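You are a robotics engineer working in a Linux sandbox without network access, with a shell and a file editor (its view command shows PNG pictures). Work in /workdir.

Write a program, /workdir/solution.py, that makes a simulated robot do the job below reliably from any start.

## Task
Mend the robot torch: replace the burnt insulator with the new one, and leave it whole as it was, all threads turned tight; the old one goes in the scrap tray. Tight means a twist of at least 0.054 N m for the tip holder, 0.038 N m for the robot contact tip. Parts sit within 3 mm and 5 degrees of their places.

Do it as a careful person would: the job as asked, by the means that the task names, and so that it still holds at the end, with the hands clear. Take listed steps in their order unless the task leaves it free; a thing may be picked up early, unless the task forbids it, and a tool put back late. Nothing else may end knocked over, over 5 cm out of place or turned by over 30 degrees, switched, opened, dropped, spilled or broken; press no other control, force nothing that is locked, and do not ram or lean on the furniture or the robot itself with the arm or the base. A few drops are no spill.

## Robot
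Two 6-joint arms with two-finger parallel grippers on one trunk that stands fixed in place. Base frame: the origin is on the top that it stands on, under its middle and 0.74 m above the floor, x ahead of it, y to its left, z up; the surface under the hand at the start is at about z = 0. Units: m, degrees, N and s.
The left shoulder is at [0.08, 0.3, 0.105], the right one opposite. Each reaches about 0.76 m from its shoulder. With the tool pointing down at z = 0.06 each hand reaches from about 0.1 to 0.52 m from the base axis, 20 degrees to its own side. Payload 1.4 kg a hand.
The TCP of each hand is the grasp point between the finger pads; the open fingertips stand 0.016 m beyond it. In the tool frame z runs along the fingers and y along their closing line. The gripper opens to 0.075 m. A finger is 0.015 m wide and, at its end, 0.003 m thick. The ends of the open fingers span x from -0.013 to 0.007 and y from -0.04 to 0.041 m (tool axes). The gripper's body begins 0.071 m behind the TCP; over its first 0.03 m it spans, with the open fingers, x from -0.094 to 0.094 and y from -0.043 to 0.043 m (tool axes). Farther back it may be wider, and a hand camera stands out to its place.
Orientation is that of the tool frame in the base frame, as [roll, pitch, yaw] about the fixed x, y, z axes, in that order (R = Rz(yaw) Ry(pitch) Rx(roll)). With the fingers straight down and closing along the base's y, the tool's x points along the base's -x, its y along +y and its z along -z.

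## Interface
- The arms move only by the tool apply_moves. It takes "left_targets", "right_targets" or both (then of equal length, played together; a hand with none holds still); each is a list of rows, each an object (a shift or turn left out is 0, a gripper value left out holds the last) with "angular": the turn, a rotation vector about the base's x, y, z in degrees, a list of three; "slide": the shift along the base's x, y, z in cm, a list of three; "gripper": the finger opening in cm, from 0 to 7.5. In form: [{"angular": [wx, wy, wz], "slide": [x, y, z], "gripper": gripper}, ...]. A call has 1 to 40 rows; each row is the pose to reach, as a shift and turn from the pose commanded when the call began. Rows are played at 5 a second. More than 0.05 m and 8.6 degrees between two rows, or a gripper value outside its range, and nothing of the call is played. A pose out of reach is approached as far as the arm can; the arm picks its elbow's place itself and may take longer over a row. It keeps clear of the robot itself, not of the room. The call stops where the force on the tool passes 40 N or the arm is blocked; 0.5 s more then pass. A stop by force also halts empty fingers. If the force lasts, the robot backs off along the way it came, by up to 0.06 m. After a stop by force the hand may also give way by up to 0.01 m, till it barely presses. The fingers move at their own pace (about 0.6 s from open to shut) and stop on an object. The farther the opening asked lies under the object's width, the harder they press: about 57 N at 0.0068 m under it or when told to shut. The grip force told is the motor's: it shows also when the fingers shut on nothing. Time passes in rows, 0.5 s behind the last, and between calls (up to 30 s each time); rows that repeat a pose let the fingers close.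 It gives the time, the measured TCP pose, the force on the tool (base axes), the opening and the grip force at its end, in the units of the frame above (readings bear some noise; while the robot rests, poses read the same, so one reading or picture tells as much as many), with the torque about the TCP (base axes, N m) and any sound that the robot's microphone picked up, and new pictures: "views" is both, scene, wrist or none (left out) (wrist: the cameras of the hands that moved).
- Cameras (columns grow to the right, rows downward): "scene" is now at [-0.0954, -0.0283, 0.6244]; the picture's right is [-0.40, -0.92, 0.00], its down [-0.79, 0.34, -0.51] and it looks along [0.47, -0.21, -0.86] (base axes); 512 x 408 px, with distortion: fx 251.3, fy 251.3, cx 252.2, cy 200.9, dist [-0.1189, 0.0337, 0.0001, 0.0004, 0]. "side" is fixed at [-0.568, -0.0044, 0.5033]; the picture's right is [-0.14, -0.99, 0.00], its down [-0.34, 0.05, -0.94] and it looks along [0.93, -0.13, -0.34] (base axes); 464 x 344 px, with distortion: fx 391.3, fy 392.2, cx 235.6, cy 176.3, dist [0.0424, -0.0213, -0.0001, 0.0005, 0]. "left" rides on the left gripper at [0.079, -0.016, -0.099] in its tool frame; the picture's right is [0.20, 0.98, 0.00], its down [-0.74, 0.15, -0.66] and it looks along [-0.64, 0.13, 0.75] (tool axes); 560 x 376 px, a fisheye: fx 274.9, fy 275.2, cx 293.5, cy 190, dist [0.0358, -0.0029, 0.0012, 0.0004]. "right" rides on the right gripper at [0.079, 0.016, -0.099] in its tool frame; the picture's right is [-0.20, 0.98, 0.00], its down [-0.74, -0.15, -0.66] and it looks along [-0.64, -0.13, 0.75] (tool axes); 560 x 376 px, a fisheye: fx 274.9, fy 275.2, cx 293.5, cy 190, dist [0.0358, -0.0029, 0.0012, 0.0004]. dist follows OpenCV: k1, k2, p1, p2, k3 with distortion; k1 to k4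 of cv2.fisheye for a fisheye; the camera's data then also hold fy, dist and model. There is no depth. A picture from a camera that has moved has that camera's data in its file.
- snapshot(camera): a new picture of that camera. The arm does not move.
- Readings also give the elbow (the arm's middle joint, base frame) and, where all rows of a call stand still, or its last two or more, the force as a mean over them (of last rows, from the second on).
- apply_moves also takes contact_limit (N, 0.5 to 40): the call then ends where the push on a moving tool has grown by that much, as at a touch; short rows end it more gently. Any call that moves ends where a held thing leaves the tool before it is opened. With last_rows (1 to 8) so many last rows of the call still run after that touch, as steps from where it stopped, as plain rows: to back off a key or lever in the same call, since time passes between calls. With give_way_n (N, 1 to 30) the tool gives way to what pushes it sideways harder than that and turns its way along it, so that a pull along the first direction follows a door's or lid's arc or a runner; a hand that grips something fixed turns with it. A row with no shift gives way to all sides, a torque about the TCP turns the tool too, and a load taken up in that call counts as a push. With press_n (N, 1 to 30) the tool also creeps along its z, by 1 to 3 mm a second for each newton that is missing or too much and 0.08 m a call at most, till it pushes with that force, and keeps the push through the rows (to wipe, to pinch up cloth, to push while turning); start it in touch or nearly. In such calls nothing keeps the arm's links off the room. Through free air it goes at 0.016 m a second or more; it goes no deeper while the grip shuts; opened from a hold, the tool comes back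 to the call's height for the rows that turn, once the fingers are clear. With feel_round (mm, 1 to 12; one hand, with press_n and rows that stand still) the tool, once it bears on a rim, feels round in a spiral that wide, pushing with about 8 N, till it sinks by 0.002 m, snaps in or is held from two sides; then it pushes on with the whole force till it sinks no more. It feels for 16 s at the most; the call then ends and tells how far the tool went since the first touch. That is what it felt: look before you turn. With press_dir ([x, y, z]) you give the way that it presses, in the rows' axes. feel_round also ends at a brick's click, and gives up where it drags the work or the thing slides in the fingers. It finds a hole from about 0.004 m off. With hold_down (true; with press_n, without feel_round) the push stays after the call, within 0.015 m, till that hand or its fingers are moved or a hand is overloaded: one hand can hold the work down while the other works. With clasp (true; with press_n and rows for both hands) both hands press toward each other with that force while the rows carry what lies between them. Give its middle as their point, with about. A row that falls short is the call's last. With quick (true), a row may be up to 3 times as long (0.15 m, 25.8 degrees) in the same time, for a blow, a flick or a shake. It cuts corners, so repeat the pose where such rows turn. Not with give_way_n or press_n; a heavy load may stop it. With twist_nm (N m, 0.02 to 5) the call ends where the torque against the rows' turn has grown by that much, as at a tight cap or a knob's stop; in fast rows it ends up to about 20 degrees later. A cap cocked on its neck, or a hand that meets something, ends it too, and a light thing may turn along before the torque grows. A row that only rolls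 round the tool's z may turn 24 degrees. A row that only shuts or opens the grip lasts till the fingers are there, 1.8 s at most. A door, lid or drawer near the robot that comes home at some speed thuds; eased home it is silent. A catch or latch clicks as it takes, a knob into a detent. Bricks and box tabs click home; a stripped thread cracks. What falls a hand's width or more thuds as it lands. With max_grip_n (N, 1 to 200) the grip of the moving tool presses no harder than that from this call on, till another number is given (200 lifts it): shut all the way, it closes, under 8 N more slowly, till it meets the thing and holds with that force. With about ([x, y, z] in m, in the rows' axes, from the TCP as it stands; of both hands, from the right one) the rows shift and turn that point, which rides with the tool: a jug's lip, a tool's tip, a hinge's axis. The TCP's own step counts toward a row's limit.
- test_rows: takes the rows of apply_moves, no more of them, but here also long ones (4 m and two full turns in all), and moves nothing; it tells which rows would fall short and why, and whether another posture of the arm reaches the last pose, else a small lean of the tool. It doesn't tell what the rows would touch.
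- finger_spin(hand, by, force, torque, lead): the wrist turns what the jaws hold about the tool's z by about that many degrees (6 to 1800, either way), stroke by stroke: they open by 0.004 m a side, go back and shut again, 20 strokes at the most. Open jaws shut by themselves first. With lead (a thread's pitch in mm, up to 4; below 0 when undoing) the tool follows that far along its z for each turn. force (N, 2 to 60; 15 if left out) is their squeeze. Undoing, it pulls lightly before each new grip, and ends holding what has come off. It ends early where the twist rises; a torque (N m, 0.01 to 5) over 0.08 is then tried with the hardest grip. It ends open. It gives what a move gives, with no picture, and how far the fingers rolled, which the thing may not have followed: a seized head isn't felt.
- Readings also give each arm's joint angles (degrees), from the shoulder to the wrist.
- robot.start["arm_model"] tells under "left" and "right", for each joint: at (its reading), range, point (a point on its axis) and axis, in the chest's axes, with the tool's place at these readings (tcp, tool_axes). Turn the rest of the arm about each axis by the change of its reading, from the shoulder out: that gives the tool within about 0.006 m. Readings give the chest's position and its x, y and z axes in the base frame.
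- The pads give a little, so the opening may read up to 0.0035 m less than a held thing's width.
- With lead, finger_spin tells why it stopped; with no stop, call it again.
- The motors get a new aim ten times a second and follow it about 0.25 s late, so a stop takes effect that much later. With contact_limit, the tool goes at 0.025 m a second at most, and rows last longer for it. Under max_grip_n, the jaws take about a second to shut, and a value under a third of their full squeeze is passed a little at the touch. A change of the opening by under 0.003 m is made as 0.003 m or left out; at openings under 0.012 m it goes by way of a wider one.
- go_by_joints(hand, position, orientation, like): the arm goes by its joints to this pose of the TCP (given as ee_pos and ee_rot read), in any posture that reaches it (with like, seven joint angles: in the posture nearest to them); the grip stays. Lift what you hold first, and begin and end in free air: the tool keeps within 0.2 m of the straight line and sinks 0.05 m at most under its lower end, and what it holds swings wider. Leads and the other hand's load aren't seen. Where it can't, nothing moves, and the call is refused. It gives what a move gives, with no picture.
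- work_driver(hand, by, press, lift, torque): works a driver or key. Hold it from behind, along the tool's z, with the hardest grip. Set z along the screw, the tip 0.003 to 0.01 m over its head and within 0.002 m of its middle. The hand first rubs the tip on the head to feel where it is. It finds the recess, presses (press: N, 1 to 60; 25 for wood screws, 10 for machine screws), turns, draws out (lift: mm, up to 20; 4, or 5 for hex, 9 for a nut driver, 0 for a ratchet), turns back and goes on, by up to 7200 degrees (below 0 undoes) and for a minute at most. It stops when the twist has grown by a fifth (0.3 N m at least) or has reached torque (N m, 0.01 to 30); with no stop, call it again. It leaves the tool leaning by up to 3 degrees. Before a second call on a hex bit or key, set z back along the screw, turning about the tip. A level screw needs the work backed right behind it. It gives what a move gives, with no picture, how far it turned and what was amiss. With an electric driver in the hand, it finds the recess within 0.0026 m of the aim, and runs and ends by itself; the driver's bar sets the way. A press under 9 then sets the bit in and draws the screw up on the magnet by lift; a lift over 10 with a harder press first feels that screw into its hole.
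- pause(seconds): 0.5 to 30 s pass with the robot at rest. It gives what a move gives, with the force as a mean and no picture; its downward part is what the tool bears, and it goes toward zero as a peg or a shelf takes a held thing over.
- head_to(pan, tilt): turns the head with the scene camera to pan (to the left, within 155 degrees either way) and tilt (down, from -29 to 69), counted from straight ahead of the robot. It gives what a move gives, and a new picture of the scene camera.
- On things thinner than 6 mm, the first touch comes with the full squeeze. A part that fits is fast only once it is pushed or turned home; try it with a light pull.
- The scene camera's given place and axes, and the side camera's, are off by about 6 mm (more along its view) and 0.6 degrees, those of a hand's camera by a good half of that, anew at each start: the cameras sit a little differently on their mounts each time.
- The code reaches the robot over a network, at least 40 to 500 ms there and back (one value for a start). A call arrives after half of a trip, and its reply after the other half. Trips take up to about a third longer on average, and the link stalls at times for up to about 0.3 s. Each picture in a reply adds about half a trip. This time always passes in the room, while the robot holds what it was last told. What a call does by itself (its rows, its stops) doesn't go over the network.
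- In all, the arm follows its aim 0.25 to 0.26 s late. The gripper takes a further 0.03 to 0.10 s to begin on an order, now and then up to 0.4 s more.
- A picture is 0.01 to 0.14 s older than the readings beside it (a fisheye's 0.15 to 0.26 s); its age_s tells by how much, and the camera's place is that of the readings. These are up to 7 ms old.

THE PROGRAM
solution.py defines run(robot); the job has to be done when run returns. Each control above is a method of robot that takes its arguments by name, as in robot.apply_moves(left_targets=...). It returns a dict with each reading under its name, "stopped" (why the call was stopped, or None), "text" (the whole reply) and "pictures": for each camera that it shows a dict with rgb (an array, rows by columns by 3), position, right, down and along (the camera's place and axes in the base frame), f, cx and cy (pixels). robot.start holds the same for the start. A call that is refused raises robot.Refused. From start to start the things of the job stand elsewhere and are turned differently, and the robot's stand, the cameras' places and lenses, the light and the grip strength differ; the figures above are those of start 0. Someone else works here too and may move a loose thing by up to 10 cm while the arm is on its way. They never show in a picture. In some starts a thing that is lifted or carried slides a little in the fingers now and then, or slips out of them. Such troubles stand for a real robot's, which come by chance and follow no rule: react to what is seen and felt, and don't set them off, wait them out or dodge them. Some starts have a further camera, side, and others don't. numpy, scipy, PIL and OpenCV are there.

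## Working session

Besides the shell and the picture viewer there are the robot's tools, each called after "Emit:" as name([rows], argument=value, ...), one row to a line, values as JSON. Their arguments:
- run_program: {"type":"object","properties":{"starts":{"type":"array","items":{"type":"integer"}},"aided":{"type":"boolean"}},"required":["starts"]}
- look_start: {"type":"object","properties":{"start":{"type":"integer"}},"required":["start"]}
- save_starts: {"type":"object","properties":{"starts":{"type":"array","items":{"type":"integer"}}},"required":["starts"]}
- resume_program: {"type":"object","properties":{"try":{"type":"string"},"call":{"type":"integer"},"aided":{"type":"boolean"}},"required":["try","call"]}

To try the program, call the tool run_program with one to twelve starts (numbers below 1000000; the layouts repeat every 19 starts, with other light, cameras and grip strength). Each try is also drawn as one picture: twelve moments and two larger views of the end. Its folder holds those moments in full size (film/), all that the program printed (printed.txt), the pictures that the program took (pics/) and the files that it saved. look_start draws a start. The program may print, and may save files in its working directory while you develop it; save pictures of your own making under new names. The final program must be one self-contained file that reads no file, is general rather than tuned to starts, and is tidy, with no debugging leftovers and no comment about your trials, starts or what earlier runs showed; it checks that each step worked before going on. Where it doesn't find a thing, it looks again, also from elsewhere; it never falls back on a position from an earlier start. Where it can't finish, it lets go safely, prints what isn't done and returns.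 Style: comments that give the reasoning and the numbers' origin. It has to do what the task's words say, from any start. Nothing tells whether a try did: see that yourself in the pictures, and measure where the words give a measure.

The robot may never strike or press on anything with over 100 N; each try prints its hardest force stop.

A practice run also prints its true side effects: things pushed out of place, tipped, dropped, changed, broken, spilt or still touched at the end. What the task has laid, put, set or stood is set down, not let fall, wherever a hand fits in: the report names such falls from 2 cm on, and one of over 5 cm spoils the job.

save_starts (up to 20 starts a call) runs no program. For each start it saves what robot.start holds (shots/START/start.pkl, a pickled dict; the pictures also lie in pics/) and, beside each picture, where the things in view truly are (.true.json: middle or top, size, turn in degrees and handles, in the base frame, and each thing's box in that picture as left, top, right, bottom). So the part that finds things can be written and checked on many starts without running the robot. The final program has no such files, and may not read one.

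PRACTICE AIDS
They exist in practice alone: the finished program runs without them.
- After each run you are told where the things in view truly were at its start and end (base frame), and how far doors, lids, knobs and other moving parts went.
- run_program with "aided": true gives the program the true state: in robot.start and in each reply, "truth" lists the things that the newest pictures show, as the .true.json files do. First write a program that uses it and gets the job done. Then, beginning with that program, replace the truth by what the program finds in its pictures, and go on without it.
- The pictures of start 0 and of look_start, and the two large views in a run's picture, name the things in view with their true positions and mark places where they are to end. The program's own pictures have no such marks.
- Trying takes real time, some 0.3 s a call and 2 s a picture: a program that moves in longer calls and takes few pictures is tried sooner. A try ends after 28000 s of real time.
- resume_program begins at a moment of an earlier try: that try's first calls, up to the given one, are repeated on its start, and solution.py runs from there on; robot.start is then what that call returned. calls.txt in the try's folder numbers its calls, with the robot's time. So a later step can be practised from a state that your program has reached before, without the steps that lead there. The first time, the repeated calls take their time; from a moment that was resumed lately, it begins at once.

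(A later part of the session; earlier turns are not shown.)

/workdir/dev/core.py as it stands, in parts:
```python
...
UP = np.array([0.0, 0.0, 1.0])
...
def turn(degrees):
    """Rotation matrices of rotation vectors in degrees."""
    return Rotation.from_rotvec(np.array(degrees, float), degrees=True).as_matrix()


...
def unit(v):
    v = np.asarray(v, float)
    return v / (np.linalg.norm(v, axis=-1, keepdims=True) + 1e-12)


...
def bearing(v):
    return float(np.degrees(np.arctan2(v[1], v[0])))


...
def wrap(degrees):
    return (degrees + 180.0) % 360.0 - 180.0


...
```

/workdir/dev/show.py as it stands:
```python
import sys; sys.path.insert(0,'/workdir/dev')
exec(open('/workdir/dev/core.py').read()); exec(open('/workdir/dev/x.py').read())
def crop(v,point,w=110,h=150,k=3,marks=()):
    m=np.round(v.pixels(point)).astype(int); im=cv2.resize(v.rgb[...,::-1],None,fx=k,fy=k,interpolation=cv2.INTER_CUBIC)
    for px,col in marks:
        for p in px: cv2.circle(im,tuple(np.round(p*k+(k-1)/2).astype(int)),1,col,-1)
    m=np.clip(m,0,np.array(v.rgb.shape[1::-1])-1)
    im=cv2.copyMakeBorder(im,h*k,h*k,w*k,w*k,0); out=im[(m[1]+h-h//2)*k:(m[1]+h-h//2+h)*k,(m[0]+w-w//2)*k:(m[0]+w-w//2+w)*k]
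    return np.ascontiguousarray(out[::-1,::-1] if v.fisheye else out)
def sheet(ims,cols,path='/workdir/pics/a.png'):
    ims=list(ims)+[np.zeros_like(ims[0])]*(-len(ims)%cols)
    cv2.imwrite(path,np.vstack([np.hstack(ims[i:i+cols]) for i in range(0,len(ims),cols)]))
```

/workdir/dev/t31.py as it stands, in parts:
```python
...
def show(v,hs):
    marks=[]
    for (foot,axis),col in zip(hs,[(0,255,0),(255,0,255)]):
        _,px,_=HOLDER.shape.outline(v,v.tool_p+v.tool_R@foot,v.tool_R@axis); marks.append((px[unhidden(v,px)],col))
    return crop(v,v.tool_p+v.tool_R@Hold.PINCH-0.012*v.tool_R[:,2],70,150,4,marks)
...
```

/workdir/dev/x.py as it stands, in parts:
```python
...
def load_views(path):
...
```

```bash
cd /workdir; f(){ cut -c1-190 runs/026_start$1/log.txt | grep -v '^  File' | grep -v 'hold tip\|heard: thud' | awk "/^$2/{f=1} /^$3/{f=0} f"; }; f 3 3 7 | head -90
```

```text
3 unscrew the tip holder (call 59, real 160s)
  [103|250s] grip tip holder w=11.3 lean 6.1 tilt 0 yaw -0 at [378.18 251.64  77.  ]
  TEST DROP tip holder from [315.54 371.08  76.13]
>>> Trying again: the tip holder left the fingers.
  [113|268s] inspect tip holder at [315.7  371.14  53.  ] -> foot [316.9  371.88   8.35] axis [-0. -0.  1.] share 0.86 *[0.32, 0.384, 0.029] y69.0 t0
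  [118|277s] grip tip holder w=11.3 lean 6.0 tilt 0 yaw 30 at [317.62 372.19   8.66]
  [129|294s] let go at [316.55 373.63   8.74] r=0.28
  [129|294s] pecks 1: (0.4 -0.2 -0.4) dz=-0.2
4 put the burnt insulator in the tray (call 131, real 423s)
  [134|305s] grip burnt insulator w=18.9 lean 6.1 tilt 0 yaw 0 at [378.18 251.71  70.  ]
  [137|309s] hold burnt insulator d=[-0.66 -0.03  0.42] a=[ 0.48 -1.78] s=0.76 *[0.384, 0.266, 0.094] y-132.0 t0
  [141|318s] hold burnt insulator d=[-0.52 -0.08  0.27] a=[ 0.23 -1.78] s=0.63 | wide d=[-1.98  0.18  1.73] a=[-0.1  -5.76] s=0.73 *[0.286, -0.018, 0.058] y-180.0 t1
  [143|322s] hold burnt insulator d=[-0.47 -0.1   0.19] a=[ 0.23 -2.17] s=0.78 *[0.286, -0.017, 0.014] y180.0 t1
  [145|326s] let go at [277.75 -33.29   4.  ] r=0.40
5 fit the new insulator (call 147, real 468s)
  [151|338s] inspect new insulator at [399.32 107.11   6.  ] -> foot [396.14 100.95   0.  ] axis [-0.  0.  1.] share 0.85 *[0.404, 0.118, 0.006] y137.0 t0
  [158|350s] grip new insulator w=18.9 lean 6.1 tilt 0 yaw 45 at [396.37 101.12   0.45]
  [160|352s] hold new insulator d=[-0.6  -0.05  0.86] a=[ 0.05 -1.72] s=0.80 *[0.403, 0.118, 0.025] y137.0 t1
  [162|358s] hold new insulator d=[-0.53 -0.05  0.75] a=[ 0.13 -2.02] s=0.82 *[0.386, 0.267, 0.097] y114.0 t0
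  [173|374s] let go at [378.32 251.05  70.05] r=0.33
  [173|374s] pecks 1: (-0.1 -0.4 -0.4) dz=0.1
  [175|377s] seat new insulator dz=0.0 share 0.69 *[0.384, 0.266, 0.076] y114.0 t0
6 screw in the tip holder (call 175, real 532s)
  [179|385s] inspect tip holder at [316.35 373.3   61.98] -> foot [315.87 371.88   8.98] axis [-0. -0.  1.] share 0.82 *[0.32, 0.385, 0.029] y69.0 t0
  [183|394s] grip tip holder w=11.3 lean 6.1 tilt 0 yaw -0 at [316.19 372.77   9.21]
  TEST DROP tip holder from [314.31 371.81  46.1 ]
>>> Trying again: the tip holder left the fingers.
  [192|410s] inspect tip holder at [314.49 371.85  53.  ] -> foot [296.22 365.6    6.23] axis [-0.83 -0.56 -0.  ] share 0.76 *[0.283, 0.365, 0.008] y128.0 t94
  [196|421s] grip tip holder w=11.3 lean -0.1 tilt 90 yaw 22 at [298.04 365.04   6.31]
  [205|438s] let go at [190.16 427.    10.  ] r=0.19
>>> Trying again: the tip holder is not standing.
  [212|462s] inspect tip holder at [226.93 388.83   9.92] -> foot [191.76 425.85   7.1 ] axis [ 0.68 -0.73 -0.02] share 0.71 *[0.21, 0.42, 0.008] y-133.0 t94
  [221|493s] grip tip holder w=10.5 lean 59.5 tilt 1 yaw -73 at [191.54 424.47   7.25]
  [230|515s] let go at [189.01 426.84   0.  ] r=0.19
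>>> Trying again: the tip holder is not standing.
  [236|536s] inspect tip holder at [189.01 426.84  53.  ] -> foot [188.75 429.79   9.19] axis [-0.22  0.97 -0.06] share 0.71 *[0.189, 0.458, 0.008] y16.0 t94
>>> Trying again: the fingers did not close on the tip holder.
  [252|584s] inspect tip holder at [178.64 479.27   6.43] -> foot [196.29 432.27   8.11] axis [-0.33  0.94 -0.04] share 0.57 *[0.19, 0.458, 0.008] y16.0 t94
  [262|618s] grip tip holder w=11.3 lean -12.8 tilt 90 yaw -125 at [196.28 429.25   8.15]
  [272|648s] let go at [200.33 451.54  10.  ] r=0.22
>>> Trying again: the tip holder is not standing.
  [278|663s] inspect tip holder at [239.12 415.42  10.05] -> foot [201.68 451.55   8.08] axis [ 0.72 -0.69 -0.04] share 0.81 *[0.22, 0.447, 0.008] y-131.0 t94
  [282|675s] grip tip holder w=10.7 lean 3.8 tilt 90 yaw -76 at [202.39 449.41   8.7 ]
  [291|689s] let go at [198.7  451.28  10.  ] r=0.22
>>> Trying again: the tip holder is not standing.
  [297|701s] inspect tip holder at [237.41 415.08  10.05] -> foot [198.01 453.46   7.53] axis [ 0.73 -0.69 -0.03] share 0.80 *[0.216, 0.448, 0.008] y-130.0 t94
  [305|718s] grip tip holder w=10.7 lean 12.1 tilt 90 yaw 102 at [196.52 455.59   8.02]
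  [314|733s] let go at [199.92 452.25  10.  ] r=0.22
>>> Trying again: the tip holder is not standing.
  [320|748s] inspect tip holder at [246.75 427.43  10.13] -> foot [202.56 451.69   9.61] axis [ 0.88 -0.47 -0.07] share 0.81 *[0.224, 0.452, 0.008] y-116.0 t94
  [325|762s] grip tip holder w=10.7 lean -0.9 tilt 90 yaw -62 at [202.95 451.09   9.57]
  [334|776s] let go at [200.13 450.78  10.  ] r=0.22
>>> Trying again: the tip holder is not standing.
  [340|787s] inspect tip holder at [251.78 438.87   9.99] -> foot [200.1  451.02  10.04] axis [ 0.97 -0.21 -0.08] share 0.82 *[0.223, 0.457, 0.008] y-100.0 t94
  [350|807s] grip tip holder w=10.7 lean 59.3 tilt 4 yaw -48 at [198.55 451.26   9.61]
  [358|823s] let go at [199.13 452.94   0.  ] r=0.22
>>> Trying again: the tip holder is not standing.
  [364|841s] inspect tip holder at [199.13 452.94  53.  ] -> foot [197.23 451.86  15.35] axis [-0.02  1.   -0.1 ] share 0.76 *[0.201, 0.483, 0.008] y4.0 t94
  [368|851s] grip tip holder w=10.5 lean 25.2 tilt 90 yaw 36 at [198.23 453.84  15.2 ]
  [376|866s] let go at [188.57 410.24  10.  ] r=0.18
>>> Trying again: the tip holder is not standing.
  [382|878s] inspect tip holder at [228.65 444.91  10.17] -> foot [188.99 412.1   10.13] axis [ 0.75  0.65 -0.08] share 0.87 *[0.208, 0.434, 0.008] y-47.0 t94
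  [392|896s] grip tip holder w=10.5 lean 59.4 tilt 3 yaw -1 at [185.81 411.92   9.63]
  [400|913s] let go at [204.29 427.85   0.  ] r=0.21
>>> Trying again: the tip holder is not standing.
  [406|929s] inspect tip holder at [204.29 427.85  53.  ] -> foot [202.87 432.16   8.87] axis [ 0.17  0.98 -0.05] share 0.77 *[0.21, 0.461, 0.008] y-7.0 t94
  [416|948s] grip tip holder w=10.7 lean 17.4 tilt 90 yaw 30 at [201.7  435.14   8.85]
  [425|969s] let go at [180.53 418.35  10.  ] r=0.18
>>> Trying again: the tip holder is not standing.
  [431|986s] inspect tip holder at [217.55 380.42   9.85] -> foot [179.19 420.78   7.35] axis [ 0.68 -0.73 -0.02] share 0.76 *[0.197, 0.415, 0.008] y-133.0 t94
  [442|1011s] grip tip holder w=10.5 lean 59.4 tilt 2 yaw -73 at [179.2  419.26   7.57]
  [451|1033s] let go at [225.95 480.72   0.  ] r=0.26
>>> Trying again: the tip holder is not standing.
  [457|1045s] inspect tip holder at [225.95 480.72  53.  ] -> foot [224.04 477.51   0.  ] axis [-0. -0.  1.] share 0.81 *[0.227, 0.487, 0.02] y-58.0 t0
  [462|1055s] grip tip holder w=11.3 lean 6.1 tilt 0 yaw 0 at [224.39 478.41   0.66]
  [487|1096s] let go at [379.45 251.55  76.02] r=0.33
  [487|1096s] pecks 3: (-1.1 0.2 4.8) (-1.1 -0.2 4.6) (1.0 -0.5 1.0) dz=-1.0
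  [489|1099s] seat tip holder dz=3.7 share 0.72 *[0.384, 0.267, 0.097] y-83.0 t0
    ![518] t=1224.9 ['stopped in row 3 (left hand): the torque grew by the amount asked; the commanded pose is now the measured one']
  [526|1235s] twist True lags [0.5 0.5 0.5 2.  1.9 1.8 3.1 0.4]
  [529|1239s] seat tip holder dz=-0.0 share 0.80 *[0.384, 0.267, 0.093] y-82.0 t0
```

```bash
cd /workdir; f(){ cut -c1-190 runs/026_start$1/log.txt | grep -v '^  File' | grep -v 'heard: thud' | awk "/^$2/{f=1} /^$3/{f=0} f"; }; f 7 6 7 | grep -v 'hold tip.*[0-9]\] y.*t[0-9]*$XX' | awk '!/hold tip/ || /CHANGED/' | head -64; echo; echo ==9; f 9 3 4
```

```text
6 screw in the tip holder (call 249, real 783s)
  [253|543s] inspect tip holder at [ 211.31 -180.59   53.  ] -> foot [ 208.58 -180.56    0.  ] axis [-0. -0.  1.] share 0.68 *[0.208, -0.173, 0.02] y55.0 t0
  [257|563s] grip tip holder w=11.4 lean 5.9 tilt 0 yaw 0 at [ 209.17 -180.35    0.5 ]
  [259|566s] hold tip holder d=[ 0.3  -0.    0.67] a=[0.02 1.46] s=0.16 | wide d=[-0.29 -0.23 23.58] a=[-0.42  1.33] s=0.76 CHANGED *[0.207, -0.173, 0.021] y55.0 t0
>>> Trying again: the tip holder has slid in the fingers.
  [266|584s] let go at [ 167.03 -172.4     0.  ] r=0.17
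>>> Trying again: the tip holder needs a better hold.
  [272|604s] inspect tip holder at [ 167.16 -173.25   53.  ] -> foot [ 167.7  -174.18    0.  ] axis [-0. -0.  1.] share 0.76 *[0.167, -0.167, 0.02] y126.0 t0
  [276|615s] grip tip holder w=11.4 lean -5.2 tilt 0 yaw 0 at [ 167.8  -174.85    0.21]
    ![279] t=620.2 ['stopped in row 6 (right hand): the held thing left the tool; the commanded pose is now the measured one']
>>> Trying again: the tip holder left the fingers.
  [283|635s] inspect tip holder at [ 170.41 -173.63   53.  ] -> foot [ 168.25 -177.26   10.84] axis [ 0.84 -0.54 -0.09] share 0.65 *[0.185, -0.181, 0.008] y-33.0 t93
  [287|654s] grip tip holder w=11.2 lean -14.5 tilt 90 yaw 111 at [ 168.98 -177.91   10.5 ]
>>> Trying again: there is no clear way for the hand.
>>> Trying again: there is no clear way for the hand.
>>> Trying again: there is no clear way for the hand.
  [296|672s] let go at [ 102.57 -143.04   10.  ] r=0.17
>>> Trying again: the tip holder is not standing.
  [303|695s] inspect tip holder at [ 154.38 -154.21   10.31] -> foot [ 102.08 -142.72    9.99] axis [ 0.97 -0.22 -0.07] share 0.71 *[0.121, -0.141, 0.008] y-12.0 t93
  [310|718s] grip tip holder w=10.7 lean 11.0 tilt 90 yaw 107 at [  99.59 -142.54    9.58]
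  [319|731s] let go at [ 102.96 -143.11   10.  ] r=0.17
>>> Trying again: the tip holder is not standing.
  [326|754s] inspect tip holder at [ 154.78 -154.24   10.09] -> foot [ 105.65 -143.68   10.17] axis [ 0.98 -0.2  -0.08] share 0.70 *[0.124, -0.141, 0.008] y-12.0 t93
  [333|782s] grip tip holder w=10.7 lean 14.5 tilt 90 yaw -72 at [ 107.17 -144.61   10.01]
  [343|806s] let go at [  95.29 -130.24   10.  ] r=0.18
>>> Trying again: the tip holder is not standing.
  [350|828s] inspect tip holder at [  43.06 -121.26   10.12] -> foot [  96.25 -130.7     9.65] axis [-0.98  0.17 -0.07] share 0.71 *[0.078, -0.121, 0.008] y171.0 t93
  [360|856s] grip tip holder w=10.7 lean 59.1 tilt 3 yaw 72 at [  97.4  -132.9     9.01]
  [369|877s] let go at [ 100.51 -130.41    0.  ] r=0.18
>>> Trying again: the tip holder is not standing.
  [375|892s] inspect tip holder at [ 100.51 -130.41   53.  ] -> foot [  99.3  -127.64    9.84] axis [ 0.94  0.33 -0.07] share 0.84 *[0.118, -0.115, 0.008] y19.0 t93
  [379|905s] grip tip holder w=10.7 lean -0.6 tilt 90 yaw -48 at [  99.34 -129.21    9.77]
  [389|928s] let go at [ 132.33 -140.13   10.  ] r=0.18
>>> Trying again: the tip holder is not standing.
  [396|950s] inspect tip holder at [  79.66 -134.26   10.19] -> foot [ 132.43 -139.98    8.99] axis [-0.99  0.11 -0.06] share 0.64 *[0.112, -0.132, 0.008] y174.0 t93
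  [406|978s] grip tip holder w=10.7 lean 59.1 tilt 3 yaw 86 at [ 132.79 -142.05    8.64]
  [415|999s] let go at [ 138.43 -142.41    0.  ] r=0.18
>>> Trying again: the tip holder is not standing.
  [421|1015s] inspect tip holder at [ 138.43 -142.41   53.  ] -> foot [ 136.69 -139.88   10.33] axis [ 0.99  0.11 -0.08] share 0.77 *[0.156, -0.131, 0.008] y7.0 t93
  [425|1028s] grip tip holder w=10.7 lean 9.9 tilt 90 yaw -48 at [ 138.44 -141.2    10.28]
    ![428] t=1032.4 ['stopped in row 4 (right hand): the held thing left the tool; the commanded pose is now the measured one']
>>> Trying again: the tip holder left the fingers.
  [432|1042s] inspect tip holder at [ 117.99 -117.01   53.  ] -> foot [ 149.36 -135.26   11.34] axis [ 0.99  0.08 -0.1 ] share 0.82 *[0.169, -0.127, 0.008] y5.0 t93
  [438|1056s] grip tip holder w=10.7 lean 10.4 tilt 90 yaw -48 at [ 150.97 -136.8    11.14]
  [447|1070s] let go at [  95.96 -129.94   10.  ] r=0.18
>>> Trying again: the tip holder is not standing.
>>> Stopped: the step kept going astray. Not done: screw in the tip holder; tighten the contact tip; fit the diffuser; push on the nozzle.
end real 1497s cpu 110s mem 254MB

==9
3 unscrew the tip holder (call 59, real 158s)
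  [101|234s] grip tip holder w=11.4 lean -5.1 tilt 0 yaw -0 at [ 303.06 -177.06   77.  ]
  [104|238s] hold tip holder d=[-0.09 -0.16  1.79] a=[-0.6   0.11] s=0.78 *[0.299, -0.182, 0.107] y134.0 t0
  TEST DROP tip holder from [ 441.64 -155.32   89.42]
>>> Trying again: the tip holder left the fingers.
  [111|251s] inspect tip holder at [ 441.56 -155.28   53.  ] -> foot [ 438.99 -156.5    30.62] axis [ 0.84  0.42 -0.34] share 0.69 *[0.453, -0.15, 0.018] y133.0 t108
  [116|270s] grip tip holder w=11.1 lean 44.9 tilt 90 yaw 5 at [ 438.91 -154.23   30.19]
  [118|273s] hold tip holder d=[-0.61 -0.36  0.77] a=[ 0.85 -1.54] s=0.00 | wide d=[-0.13 -0.34  0.27] a=[ 0.36 -1.99] s=0.00 *[0.451, -0.149, 0.034] y136.0 t109
Traceback (most recent call last):
<run_path>.Trouble: there is no free place for the tip holder

>>> Stopped: there is no free place for the tip holder. Not done: unscrew the tip holder; put the burnt insulator in the tray; fit the new insulator; screw in the tip holder; tighten the con
>>> While letting go: there is no free place for the tip holder.
>>> While letting go: there is no free place for the tip holder.
>>> While letting go: there is no free place for the tip holder.
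end real 421s cpu 30s mem 266MB
```

```bash
cd /workdir; f(){ cut -c1-190 runs/026_start$1/log.txt | grep -v '^  File' | awk "/^$2/{f=1} /^$3/{f=0} f"; }; echo ==14; f 14 4 5;  f 14 9 X | head -20; echo ==15; f 15 5 6;  f 15 8 X | head -24
```

```text
==14
4 put the burnt insulator in the tray (call 144, real 496s)
  [151|352s] grip burnt insulator w=19.1 lean -5.0 tilt 0 yaw -0 at [376.   262.22  70.  ]
  [154|356s] hold burnt insulator d=[-0.23 -0.   -1.28] a=[0.1  0.31] s=0.21 | wide d=[1.49 0.14 1.38] a=[ 0.15 -1.27] s=0.78 *[0.383, 0.267, 0.094] y-131.0 t0
  [158|366s] hold burnt insulator d=[ 0.22  0.07 -0.18] a=[ 0.78 -0.21] s=0.06 | wide d=[-0.3   0.49  3.65] a=[-0.12 -7.39] s=0.63 CHANGED *[0.237, 0.313, 0.054] y-45.0 t0
>>> Trying again: the burnt insulator has slid in the fingers.
  [162|377s] hold burnt insulator d=[ 0.19  0.08 -0.35] a=[-0.83  1.83] s=0.66 | wide d=[ 0.59 -0.02 -0.97] a=[-0.99  0.89] s=0.68 *[0.239, 0.315, 0.056] y-15.0 t8
>>> Trying again: the tray has been moved.
  [166|390s] hold burnt insulator d=[ 0.16  0.11 -0.33] a=[-0.6   2.03] s=0.66 | wide d=[ 0.54  0.02 -0.93] a=[-0.72  1.12] s=0.67 *[0.25, 0.329, 0.059] y-11.0 t8
>>> Trying again: the tray has been moved.
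  [170|402s] hold burnt insulator d=[ 0.22  0.08 -0.57] a=[-0.5   2.71] s=0.78 *[0.237, 0.318, 0.057] y135.0 t7
  [172|406s] hold burnt insulator d=[ 0.09  0.08 -0.55] a=[-0.46  3.92] s=0.80 *[0.235, 0.319, 0.018] y135.0 t8
  [175|410s] let go at [228.88 313.04   4.  ] r=0.18
9 push on the nozzle (call 308, real 1009s)
  [312|734s] inspect nozzle at [382.62 124.94  44.  ] -> foot [381.95 126.9    0.  ] axis [0. 0. 1.] share 0.96 *[0.391, 0.132, 0.047] y-156.0 t0
  [317|744s] grip nozzle w=26.4 lean 13.9 tilt 0 yaw -0 at [383.12 127.01   0.5 ]
  [319|746s] hold nozzle d=[ 0.82  0.32 -0.34] a=[0.68 0.19] s=0.29 | wide d=[ 4.62  0.01 11.12] a=[ 0.2  -0.97] s=0.90 CHANGED *[0.388, 0.135, 0.051] y-158.0 t0
>>> Trying again: the nozzle has slid in the fingers.
  TEST DROP nozzle from [378.49 128.99  31.88]
>>> Trying again: the nozzle left the fingers.
  [324|756s] inspect nozzle at [379.46 128.47  44.  ] -> no *[0.28, -0.36, 0.014] y-96.0 t90
  [329|764s] inspect nozzle at [379.46 128.47  44.  ] -> no *[0.28, -0.36, 0.014] y-96.0 t90
Traceback (most recent call last):
<run_path>.Trouble: the nozzle was not found

>>> Stopped: the nozzle was not found. Not done: push on the nozzle.
end real 1115s cpu 27s mem 258MB
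==15
5 fit the new insulator (call 196, real 658s)
  [200|462s] inspect new insulator at [ 197.99 -185.28    6.  ] -> foot [ 196.96 -185.44    0.  ] axis [-0. -0.  1.] share 0.92 *[0.186, -0.187, 0.006] y-27.0 t0
>>> Trying again: the new insulator has been moved.
  [208|489s] inspect new insulator at [ 196.96 -185.44    6.  ] -> foot [ 145.94 -250.43    0.  ] axis [0. 0. 1.] share 0.79 *[0.136, -0.253, 0.006] y-37.0 t0
    ![209] t=493.4 ["right hand out of reach, approached as far as the arm can: row 15 (row 15: the arm would meet the robot's body; short by 0.007 m and 0.0 degrees)"]
    ![211] t=495.2 ["right hand out of reach, approached as far as the arm can: row 1 (row 1: the arm would meet the robot's body; short by 0.008 m and 1.0 degrees)"]
>>> Trying again: the fingers met something on their way to the new insulator.
  [218|520s] inspect new insulator at [ 145.5  -251.53    6.16] -> foot [ 146.18 -250.75    0.16] axis [0. 0. 1.] share 0.82 *[0.136, -0.253, 0.006] y-37.0 t0
    ![220] t=532.0 ["right hand out of reach, approached as far as the arm can: row 7 (row 7: the arm would meet the robot's body; short by 0.007 m and 1.0 degrees)"]
  [229|545s] grip new insulator w=18.6 lean -14.8 tilt 0 yaw -56 at [ 145.12 -252.98    0.17]
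  [231|548s] hold new insulator d=[ 0.26 -0.15 -0.23] a=[ 0.19 -1.99] s=0.88 *[0.135, -0.253, 0.026] y-39.0 t0
  [233|553s] hold new insulator d=[ 0.68 -0.06 -0.72] a=[-0.36 -2.61] s=0.86 *[0.295, -0.179, 0.095] y12.0 t1
  [241|564s] let go at [ 309.7  -180.94   69.54] r=0.26
  [241|564s] pecks 1: (-1.5 0.1 0.9) dz=-0.5
  [243|567s] seat new insulator dz=-3.7 share 0.51 *[0.299, -0.182, 0.076] y13.0 t0
8 fit the diffuser (call 309, real 1055s)
  [313|771s] inspect diffuser at [ 269.07 -329.28    8.99] -> foot [ 270.5  -329.63   -0.01] axis [-0. -0.  1.] share 0.83 *[0.259, -0.33, 0.009] y25.0 t180
  [320|786s] grip diffuser w=19.1 lean 5.9 tilt 0 yaw -0 at [ 270.52 -329.4     0.19]
  [322|788s] hold diffuser d=[-0.76 -0.2   0.64] a=[ 0.03 -1.28] s=0.82 *[0.259, -0.33, 0.031] y26.0 t179
  TEST DROP diffuser from [ 310.53 -180.62  162.86]
>>> Trying again: the diffuser left the fingers.
  [325|796s] seat diffuser dz=-73.6 share 0.82 *[0.299, -0.182, 0.103] y61.0 t180
  [329|807s] inspect diffuser at [ 310.81 -181.03    9.  ] -> foot [ 340.92 -213.35   22.33] axis [ 0.76 -0.63 -0.18] share 0.60 *[0.299, -0.182, 0.103] y61.0 t180
  [334|821s] inspect diffuser at [ 346.48 -217.      9.5 ] -> foot [ 342.13 -181.5     9.93] axis [-0.71  0.7   0.01] share 0.31 *[0.299, -0.182, 0.103] y61.0 t180
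  [338|834s] inspect diffuser at [ 364.22 -161.53    9.5 ] -> foot [ 391.   -244.05   10.16] axis [-0.72 -0.7  -0.02] share 0.29 *[0.299, -0.182, 0.103] y61.0 t180
  [342|844s] inspect diffuser at [ 391.45 -261.35    9.5 ] -> foot [ 374.62 -242.59   15.94] axis [ 0.73 -0.68  0.01] share 0.36 *[0.299, -0.182, 0.103] y61.0 t180
  [347|857s] inspect diffuser at [ 346.41 -217.33    9.5 ] -> foot [ 354.08 -216.6    23.55] axis [-0.97 -0.24  0.03] share 0.26 *[0.299, -0.182, 0.103] y61.0 t180
  [352|872s] inspect diffuser at [ 424.67 -100.71    9.5 ] -> foot [ 342.53 -214.34   17.36] axis [ 0.68 -0.72 -0.17] share 0.47 *[0.299, -0.182, 0.103] y61.0 t180
>>> Trying again: the hand was held up on its way.
  [358|899s] inspect diffuser at [ 347.72 -219.02   20.73] -> foot [ 345.55 -213.72   18.3 ] axis [ 0.96  0.26 -0.03] share 0.30 *[0.299, -0.182, 0.103] y62.0 t180
  [364|916s] inspect diffuser at [ 340.35 -208.06    9.5 ] -> foot [ 341.81 -184.11   10.39] axis [-0.52  0.85 -0.04] share 0.47 *[0.299, -0.182, 0.103] y62.0 t180
  [368|928s] inspect diffuser at [ 391.31 -257.51    9.5 ] -> foot [ 384.48 -238.09   10.25] axis [-0.81 -0.58 -0.03] share 0.34 *[0.299, -0.182, 0.103] y62.0 t180
  [372|946s] inspect diffuser at [ 288.53 -186.04    9.5 ] -> foot [ 285.53 -103.73   21.19] axis [-0. -0.  1.] share 0.04 *[0.299, -0.182, 0.103] y62.0 t180
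  [376|960s] inspect diffuser at [ 421.94 -260.53    9.5 ] -> foot [ 376.11 -240.25   20.9 ] axis [-0.74 -0.67 -0.07] share 0.33 *[0.299, -0.182, 0.103] y62.0 t180
  [381|974s] inspect diffuser at [419.79 -97.27   9.5 ] -> foot [ 457.98 -137.58   23.73] axis [0.57 0.29 0.76] share 0.27 *[0.299, -0.182, 0.103] y62.0 t180
  [387|992s] inspect diffuser at [ 384.42 -251.45    9.5 ] -> foot [ 378.53 -240.39   10.11] axis [ 0.73 -0.69 -0.01] share 0.31 *[0.299, -0.182, 0.103] y62.0 t180
  [391|1002s] inspect diffuser at [ 367.03 -285.37    9.5 ] -> foot [ 419.27 -244.47   22.71] axis [-0.72 -0.69  0.01] share 0.29 *[0.299, -0.182, 0.103] y62.0 t180
  [395|1018s] inspect diffuser at [ 285.43 -156.26    9.5 ] -> foot [230.42 -60.27   0.  ] axis [0. 0. 1.] share 0.31 *[0.299, -0.182, 0.103] y62.0 t180
  [399|1033s] inspect diffuser at [ 462.67 -122.98    9.5 ] -> foot [ 490.07 -101.53   -0.  ] axis [ 0. -0.  1.] share 0.12 *[0.299, -0.182, 0.103] y62.0 t180
```

```bash
cd /workdir; for s in 024_start11 024_start9 024_start10 026_start1 026_start2 026_start3 026_start5 026_start6 026_start7 026_start18; do echo == $s; grep -A7 'grip tip holder.*lean \(5[0-9]\|-5[0-9]\)' runs/$s/log.txt | grep -v heard | cut -c1-175 | sed -E 's/ \| wide.*\*/ */' | awk '/grip tip/{n=0} {n++} n<=6 && !/inspect diff/' ; done | head -90
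```

```text
== 024_start11
  [181|395s] grip tip holder w=10.6 lean 59.5 tilt 4 yaw -58 at [ 262.56 -223.49    9.31]
  [183|398s] hold tip holder d=[-0.64  0.12 -0.71] a=[ 0.28 -1.95] s=0.82 *[0.284, -0.237, 0.022] y41.0 t93
== 024_start9
  [126|277s] grip tip holder w=10.8 lean 56.4 tilt 0 yaw 107 at [ 475.68 -146.19    7.66]
  [128|280s] hold tip holder d=[-0.41  0.02 -1.16] a=[ 0.52 -1.7 ] s=0.75 *[0.456, -0.135, 0.018] y44.0 t93
  [139|305s] hold tip holder d=[-0.85  0.41 -0.39] a=[ 0.75 -0.7 ] s=0.78 *[0.454, -0.262, 0.053] y-25.0 t2
  [141|308s] hold tip holder d=[-1.08  0.31 -0.08] a=[0.73 0.63] s=0.81 *[0.454, -0.263, 0.021] y-25.0 t2
== 024_start10
  [122|306s] grip tip holder w=10.7 lean 58.8 tilt 0 yaw 136 at [ 398.26 -363.5     5.16]
  [124|308s] hold tip holder d=[1.2  0.2  0.49] a=[ 0.45 -0.16] s=0.92 *[0.384, -0.356, 0.024] y-82.0 t93
== 026_start1
  [320|677s] grip tip holder w=10.6 lean 59.6 tilt 0 yaw -83 at [305.61  27.9    6.3 ]
  [322|680s] hold tip holder d=[-0.48 -0.08 -1.55] a=[-0.3 -0.1] s=0.92 *[0.295, 0.015, 0.016] y39.0 t93
  [324|688s] hold tip holder d=[-0.54 -0.22 -1.24] a=[-0.55  0.62] s=0.75 *[0.302, 0.024, 0.047] y13.0 t5
  [326|691s] hold tip holder d=[-0.54 -0.19 -1.17] a=[-0.51  0.51] s=0.77 *[0.302, 0.025, 0.021] y13.0 t4
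  [328|694s] let go at [302.34  24.12   0.  ] r=0.37
>>> Trying again: the tip holder needs a better hold.
  [342|730s] grip tip holder w=11.5 lean 5.8 tilt 0 yaw -0 at [297.14  23.08   0.49]
== 026_start2
== 026_start3
  [221|493s] grip tip holder w=10.5 lean 59.5 tilt 1 yaw -73 at [191.54 424.47   7.25]
  [223|496s] hold tip holder d=[-0.38 -0.28 -1.38] a=[-0.4 -0.3] s=0.88 *[0.214, 0.421, 0.025] y-134.0 t93
  [226|509s] hold tip holder d=[-0.4  -0.43 -1.4 ] a=[-0.65  0.54] s=0.80 *[0.197, 0.433, 0.051] y-15.0 t6
  [228|512s] hold tip holder d=[-0.35 -0.31 -1.54] a=[-0.53 -0.13] s=0.83 *[0.193, 0.434, 0.021] y-16.0 t6
  [230|515s] let go at [189.01 426.84   0.  ] r=0.19
>>> Trying again: the tip holder is not standing.
  [350|807s] grip tip holder w=10.7 lean 59.3 tilt 4 yaw -48 at [198.55 451.26   9.61]
  [352|810s] hold tip holder d=[ 0.47 -0.16 -0.79] a=[-0.29 -1.46] s=0.85 *[0.226, 0.457, 0.021] y-100.0 t93
  [354|817s] hold tip holder d=[ 0.59 -0.42 -1.61] a=[-0.37 -0.21] s=0.82 *[0.203, 0.458, 0.047] y-30.0 t7
  [356|820s] hold tip holder d=[ 0.43 -0.31 -1.29] a=[-0.33  0.1 ] s=0.82 *[0.202, 0.458, 0.02] y-30.0 t6
  [358|823s] let go at [199.13 452.94   0.  ] r=0.22
>>> Trying again: the tip holder is not standing.
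  [368|851s] grip tip holder w=10.5 lean 25.2 tilt 90 yaw 36 at [198.23 453.84  15.2 ]
--
  [392|896s] grip tip holder w=10.5 lean 59.4 tilt 3 yaw -1 at [185.81 411.92   9.63]
  [394|899s] hold tip holder d=[ 0.48 -0.14 -0.88] a=[-0.31 -1.43] s=0.85 *[0.208, 0.438, 0.02] y-46.0 t94
  [396|906s] hold tip holder d=[ 0.44 -0.21 -1.33] a=[-0.14  1.02] s=0.90 *[0.211, 0.436, 0.05] y-19.0 t6
  [398|910s] hold tip holder d=[ 0.36 -0.18 -1.3 ] a=[-0.15  1.26] s=0.90 *[0.209, 0.436, 0.02] y-20.0 t6
  [400|913s] let go at [204.29 427.85   0.  ] r=0.21
>>> Trying again: the tip holder is not standing.
  [416|948s] grip tip holder w=10.7 lean 17.4 tilt 90 yaw 30 at [201.7  435.14   8.85]
--
  [442|1011s] grip tip holder w=10.5 lean 59.4 tilt 2 yaw -73 at [179.2  419.26   7.57]
  [444|1014s] hold tip holder d=[ 0.04 -0.19 -1.01] a=[-0.31 -0.37] s=0.85 *[0.202, 0.415, 0.025] y-135.0 t93
  [447|1026s] hold tip holder d=[-0.21 -0.71 -0.57] a=[-0.99  0.4 ] s=0.58 *[0.225, 0.483, 0.046] y-59.0 t6
  [449|1029s] hold tip holder d=[-0.27 -0.65 -0.48] a=[-0.81  0.65] s=0.64 *[0.225, 0.486, 0.02] y-58.0 t6
  [451|1033s] let go at [225.95 480.72   0.  ] r=0.26
>>> Trying again: the tip holder is not standing.
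  [462|1055s] grip tip holder w=11.3 lean 6.1 tilt 0 yaw 0 at [224.39 478.41   0.66]
== 026_start5
  [180|446s] grip tip holder w=10.5 lean -53.7 tilt 3 yaw 79 at [203.77 221.12   7.92]
  [182|448s] hold tip holder d=[ 0.26  0.16 -0.59] a=[ 0.07 -1.18] s=0.48 *[0.189, 0.211, 0.028] y122.0 t93
  [185|461s] hold tip holder d=[ 0.43  0.19 -1.25] a=[ 0.23 -1.89] s=0.70 *[0.208, 0.222, 0.055] y-74.0 t6
  [187|464s] hold tip holder d=[ 0.41  0.2  -1.18] a=[ 0.17 -1.86] s=0.68 *[0.207, 0.224, 0.028] y-74.0 t5
  [191|469s] let go at [204.02 220.97   0.  ] r=0.17
4 put the burnt insulator in the tray (call 193, real 666s)
== 026_start6
  [275|645s] grip tip holder w=10.7 lean 56.5 tilt 0 yaw 67 at [342.6  111.99   8.18]
  [277|648s] hold tip holder d=[ 0.25 -0.08 -0.95] a=[-0.24 -1.15] s=0.70 *[0.358, 0.132, 0.018] y135.0 t94
  [279|655s] hold tip holder d=[-0.28 -0.23 -0.29] a=[-0.31  1.1 ] s=0.79 *[0.354, 0.153, 0.046] y3.0 t4
  [281|658s] hold tip holder d=[-0.44 -0.24 -0.12] a=[-0.36  1.49] s=0.58 *[0.355, 0.152, 0.02] y3.0 t4
  [283|662s] let go at [362.53 143.61   0.  ] r=0.34
>>> Trying again: the tip holder needs a better hold.
  [295|686s] grip tip holder w=11.6 lean 6.0 tilt 0 yaw -0 at [359.55 145.69   0.26]
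== 026_start7
  [157|343s] grip tip holder w=10.7 lean 59.6 tilt 1 yaw 78 at [ 220.17 -122.9     7.1 ]
  [159|345s] hold tip holder d=[-0.89 -0.02 -0.25] a=[ 0.35 -0.24] s=0.84 *[0.201, -0.103, 0.011] y-127.0 t92
  [162|357s] hold tip holder d=[-0.92  0.15 -0.19] a=[0.48 0.1 ] s=0.84 *[0.212, -0.116, 0.041] y82.0 t4
  [164|360s] hold tip holder d=[-0.96  0.17 -0.06] a=[0.5  0.96] s=0.84 *[0.215, -0.115, 0.02] y81.0 t4
  [166|363s] let go at [ 223.09 -117.04    0.  ] r=0.25
>>> Trying again: the tip holder is not standing.
  [202|438s] grip tip holder w=10.7 lean 58.9 tilt 0 yaw 34 at [ 194.05 -172.07   10.41]
  [204|440s] hold tip holder d=[ 0.72 -0.11 -0.88] a=[ 0.16 -2.8 ] s=0.84 *[0.194, -0.141, 0.019] y-175.0 t93
  [206|450s] hold tip holder d=[ 0.42  0.3  -0.48] a=[ 0.43 -1.18] s=0.81 *[0.207, -0.177, 0.047] y56.0 t2
  [208|453s] hold tip holder d=[ 0.45  0.32 -0.86] a=[ 0.63 -1.18] s=0.74 *[0.207, -0.173, 0.02] y56.0 t1
  [210|456s] let go at [ 213.57 -180.13    0.  ] r=0.20
4 put the burnt insulator in the tray (call 212, real 683s)
  [360|856s] grip tip holder w=10.7 lean 59.1 tilt 3 yaw 72 at [  97.4  -132.9     9.01]
  [362|858s] hold tip holder d=[1.19 0.15 0.06] a=[ 0.3  -2.31] s=0.92 *[0.078, -0.123, 0.022] y119.0 t93
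  [365|870s] hold tip holder d=[1.15 0.03 0.72] a=[0.26 0.83] s=0.85 *[0.094, -0.126, 0.048] y-154.0 t4
  [367|874s] hold tip holder d=[ 1.1  -0.08  1.09] a=[0.21 0.91] s=0.86 *[0.094, -0.125, 0.02] y-154.0 t4
  [369|877s] let go at [ 100.51 -130.41    0.  ] r=0.18
>>> Trying again: the tip holder is not standing.
  [379|905s] grip tip holder w=10.7 lean -0.6 tilt 90 yaw -48 at [  99.34 -129.21    9.77]
--
  [406|978s] grip tip holder w=10.7 lean 59.1 tilt 3 yaw 86 at [ 132.79 -142.05    8.64]
  [408|980s] hold tip holder d=[ 0.42  0.12 -0.44] a=[ 0.26 -1.68] s=0.80 *[0.112, -0.133, 0.025] y174.0 t93
  [411|993s] hold tip holder d=[ 1.1  -0.01  0.66] a=[0.34 0.21] s=0.82 *[0.13, -0.136, 0.048] y-166.0 t5
  [413|996s] hold tip holder d=[ 0.97 -0.06  0.79] a=[0.29 1.62] s=0.84 *[0.131, -0.135, 0.02] y-165.0 t4
```

```bash
cd /workdir; cat > dev/t44.py <<'E'
exec(open('/workdir/dev/show.py').read())
import glob
for d in sorted(glob.glob('/workdir/runs/02[46]_*')):
    V=load_views(d+'/all.views')
    for i,v in enumerate(V):
        if v.held and v.held[0]=='tip holder' and abs(v.held[1])>50 and (v.tool_R@v.held[3])[2]>0.95 and (v.tool_p+v.tool_R@v.held[2])[2]<0.012:
            T={t['name']:t for t in v.truth}
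            if 'tip holder' not in T or 'robot contact tip' not in T: continue
            a=np.array(T['tip holder']['centre']); b=np.array(T['robot contact tip']['centre'])
            yaw=bearing(v.tool_R[:,1])-90; Y=turn(-UP*yaw); ax=v.tool_R@v.held[3]; f=v.tool_p+v.tool_R@v.held[2]
            # frame shift from the lying part before the pick
            k=max(k for k in range(i) if V[k].held is None); w=V[k+1]; Tw={t['name']:t for t in w.truth}
            sh=np.array(Tw['robot contact tip']['centre'])-(w.tool_p+w.tool_R@(w.held[2]+w.held[3]*0.0495))
            print(d[-11:],'lean %.0f'%v.held[1],'tilt',T['tip holder']['tilt'],'true',np.degrees(Y@unit(b-a))[:2],'plan',np.degrees(Y@ax)[:2],'tip err',Y@(b-f-ax*0.0495-sh)*1000,'foot err',Y@(a-(b-a)*2/3-f-sh)*1000,'yaw',round(wrap(yaw-bearing(f-np.array([.06,np.sign(f[1])*.3,0])))))
E
python3 dev/t44.py; cat src/c_calib.py | sed -n 95,187p
```

```text
024_start10 lean 59 tilt 4 true [1.86 0.67] plan [0.1  0.08] tip err [-3.04  2.24 -5.11] foot err [-4.53  1.74 -3.95] yaw -1
024_start11 lean 59 tilt 4 true [4.23 0.49] plan [3.91 0.34] tip err [-0.15  2.06 -0.53] foot err [-0.47  1.92 -1.15] yaw 62
/024_start9 lean 56 tilt 2 true [2.66 0.46] plan [ 0.43 -0.28] tip err [-2.31 -0.31 -1.34] foot err [-4.26 -0.95 -1.84] yaw 29
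/026_start1 lean 60 tilt 4 true [ 3.87 -0.77] plan [ 0.65 -0.07] tip err [-2.44  1.83 -0.78] foot err [-5.15  2.42  0.39] yaw 60
/026_start3 lean 59 tilt 6 true [4.3  0.95] plan [ 1.69 -0.6 ] tip err [-2.2   1.47 -1.3 ] foot err [-4.37  0.14 -0.15] yaw 59
/026_start3 lean 59 tilt 6 true [ 7.57 -0.22] plan [ 4.4 -0.6] tip err [-1.22  1.38 -0.93] foot err [-4.08  1.06 -1.58] yaw 45
/026_start3 lean 59 tilt 6 true [4.1  1.14] plan [ 3.67 -1.01] tip err [-2.    0.59 -0.76] foot err [-2.42 -1.28 -1.37] yaw 60
/026_start3 lean 59 tilt 6 true [ 6.81 -0.65] plan [ 2.4  -0.16] tip err [-3.22  2.08 -2.51] foot err [-7.13  2.51 -3.05] yaw 15
/026_start5 lean -54 tilt 5 true [-5.56  0.02] plan [-3.31 -0.52] tip err [-3.36  0.2   2.95] foot err [-1.5  -0.26  4.04] yaw -105
/026_start6 lean 56 tilt 4 true [ 4.23 -0.48] plan [0.96 0.45] tip err [-1.89 -3.91  0.45] foot err [-4.76 -3.1  -0.06] yaw -30
/026_start7 lean 60 tilt 4 true [ 5.32 -2.06] plan [ 0.7  -0.81] tip err [-1.43 -1.71  0.02] foot err [-5.49 -0.6  -0.49] yaw -27
/026_start7 lean 59 tilt 1 true [0. 0.] plan [0.57 0.29] tip err [-2.11 -2.04 -0.98] foot err [-1.61 -1.79 -1.48] yaw -42
/026_start7 lean 59 tilt 4 true [4.23 0.46] plan [3.16 0.37] tip err [-2.1   1.44 -2.85] foot err [-3.07  1.35 -3.43] yaw -58
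/026_start7 lean 59 tilt 4 true [ 3.77 -0.56] plan [2.91 0.99] tip err [-2.95  0.51 -2.72] foot err [-3.73  1.86 -3.29] yaw -57
        near = np.abs((across * (b @ views[j].R.T)).sum(1)) < 0.15
        pairs, a, b = pairs[near], a[near], b[near]
        if len(pairs) < 15:
            continue
        E, agree = cv2.findEssentialMat(a[:, :2] / a[:, 2:], b[:, :2] / b[:, 2:], np.eye(3), cv2.USAC_MAGSAC,
                                        0.999, 0.003)
        if E is not None and agree.sum() >= 12:
            for m, n in pairs[agree[:, 0] > 0]:
                parent[root((i, m))] = root((j, n))
    tracks = {}
    for key in list(parent):
        tracks.setdefault(root(key), []).append(key)
    sightings, points = [], []
    for track in tracks.values():
        if len(track) < 3 or len({i for i, _ in track}) < len(track):
            continue
        eyes = np.array([views[i].p for i, _ in track])
        rays = np.array([views[i].R @ found[i][1][k] for i, k in track])
        across = np.eye(3) - rays[:, :, None] * rays[:, None, :]
        point = eyes[0] + rays[0]  # far away, where the rays are all but parallel
        if np.linalg.eigvalsh(across.sum(0))[0] > 2e-3:
            point = np.linalg.solve(across.sum(0), np.einsum("nij,nj->i", across, eyes))
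        if ((point - eyes) * rays).sum(1).min() > 0.04:
            sightings += [(i, len(points), *found[i][0][k]) for i, k in track]
            points.append(point)
    sightings = np.array(sightings).reshape(-1, 4)
    return sightings[:, 0].astype(int), sightings[:, 1].astype(int), sightings[:, 2:], np.array(points)


def calibrate(hand, views):
    """Find the joints' offsets and the camera's mount by a bundle adjustment over the views.

    The room's features tie the camera to the joints, the fingers' outlines tie it to the tool.
    Each view's joints may differ a little from the model (play and sag). Returns the points
    of the room.
    """
    hand.mount = guess_mount(hand, [v for v in views if v.width > 0.04][:4])
    for view in views:
        hand.place(view)
    seen_in, which, seen_at, points = match_features(hand, views)
    if len(points) < 25:
        raise Trouble("the hand's camera found too little to calibrate the arm on")
    n = len(views)
    joints = np.array([v.q for v in views])
    spread = np.r_[[0.01, 0.6, 0.6, 2.0, 2.0, 3.0], [3.5] * 3, [0.3] * 3, [0.06, 0.03, 0.03, 0.05, 0.07, 0.05] * n]
    x = np.r_[hand.offset, hand.mount, np.zeros(6 * n)]
    noise = 0.4  # px

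    def misses(x, points):
        p, R = hand.chain.pose(joints + x[:6] + x[12:].reshape(n, 6))
        at, axes = hand.camera(x[6:12])
        local = np.einsum("nji,nj->ni", (R @ axes)[seen_in], points[which] - (p + R @ at)[seen_in])
        return views[0].lens(local) - seen_at

    for round_ in range(16):
        tolerance = max(0.7, 12 * 0.6 ** round_)
        miss = misses(x, points)
        weight = (1 / np.sqrt(1 + (miss ** 2).sum(1) / tolerance ** 2) / noise)[:, None, None]
        shared = np.stack([misses(x + 1e-4 * e, points) - miss for e in np.eye(len(x))[:12]], -1) / 1e-4 * weight
        Jx = np.zeros((len(miss), 2, len(x)))
        Jx[:, :, :12] = shared
        for k in range(6):
            Jx[np.arange(len(miss)), :, 12 + 6 * seen_in + k] = shared[:, :, k]
        Jp = np.stack([misses(x, points + 1e-6 * e) - miss for e in np.eye(3)], -1) / 1e-6 * weight
        miss = miss * weight[:, 0]
        flat = Jx.reshape(-1, len(x))
        H, g = flat.T @ flat + np.diag(spread ** -2.0), flat.T @ miss.ravel() + x / spread ** 2
        # The outline's errors are mostly the model's, the same in every view, so the views share one weight.
        fingers = [v for v in views if v.width > 0.04]
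        for view in fingers:
            edge, normals, sound = finger_edges(hand, view, x[6:12], 4 if round_ < 3 else 2)
            off, J = slopes(lambda m: ((finger_outline(hand, view, m)[0] - edge) * normals).sum(1), x[6:12], 1e-3)
            w = sound / (1 + (off / (2.0 if round_ < 3 else 0.5)) ** 2) / (0.3 ** 2 * len(fingers))
            H[6:12, 6:12] += J.T @ (J * w[:, None])
            g[6:12] += J.T @ (off * w)
        # The points are eliminated (Schur complement), each lightly held where it is.
        V = np.tile(np.eye(3), (len(points), 1, 1)) * 100.0
        W, gp = np.zeros((len(points), 3, len(x))), np.zeros((len(points), 3))
        np.add.at(V, which, Jp.transpose(0, 2, 1) @ Jp)
        np.add.at(W, which, Jp.transpose(0, 2, 1) @ Jx)
        np.add.at(gp, which, np.einsum("nki,nk->ni", Jp, miss))
        Vi = np.linalg.inv(V)
        VW = Vi @ W
        S = H - W.reshape(-1, len(x)).T @ VW.reshape(-1, len(x))
        step = -np.linalg.solve(S, g - np.einsum("nia,ni->a", VW, gp))
        x += step
        points = points - np.einsum("nij,nj->ni", Vi, gp) - VW @ step
    hand.offset, hand.mount = x[:6], x[6:12]
    for view, own in zip(views, x[12:].reshape(n, 6)):
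        view.q = view.q + own
        hand.place(view)
    error = np.linalg.norm(misses(x, points), axis=1)
    return points[np.bincount(which, error < 1.0, len(points)) >= 3]
```

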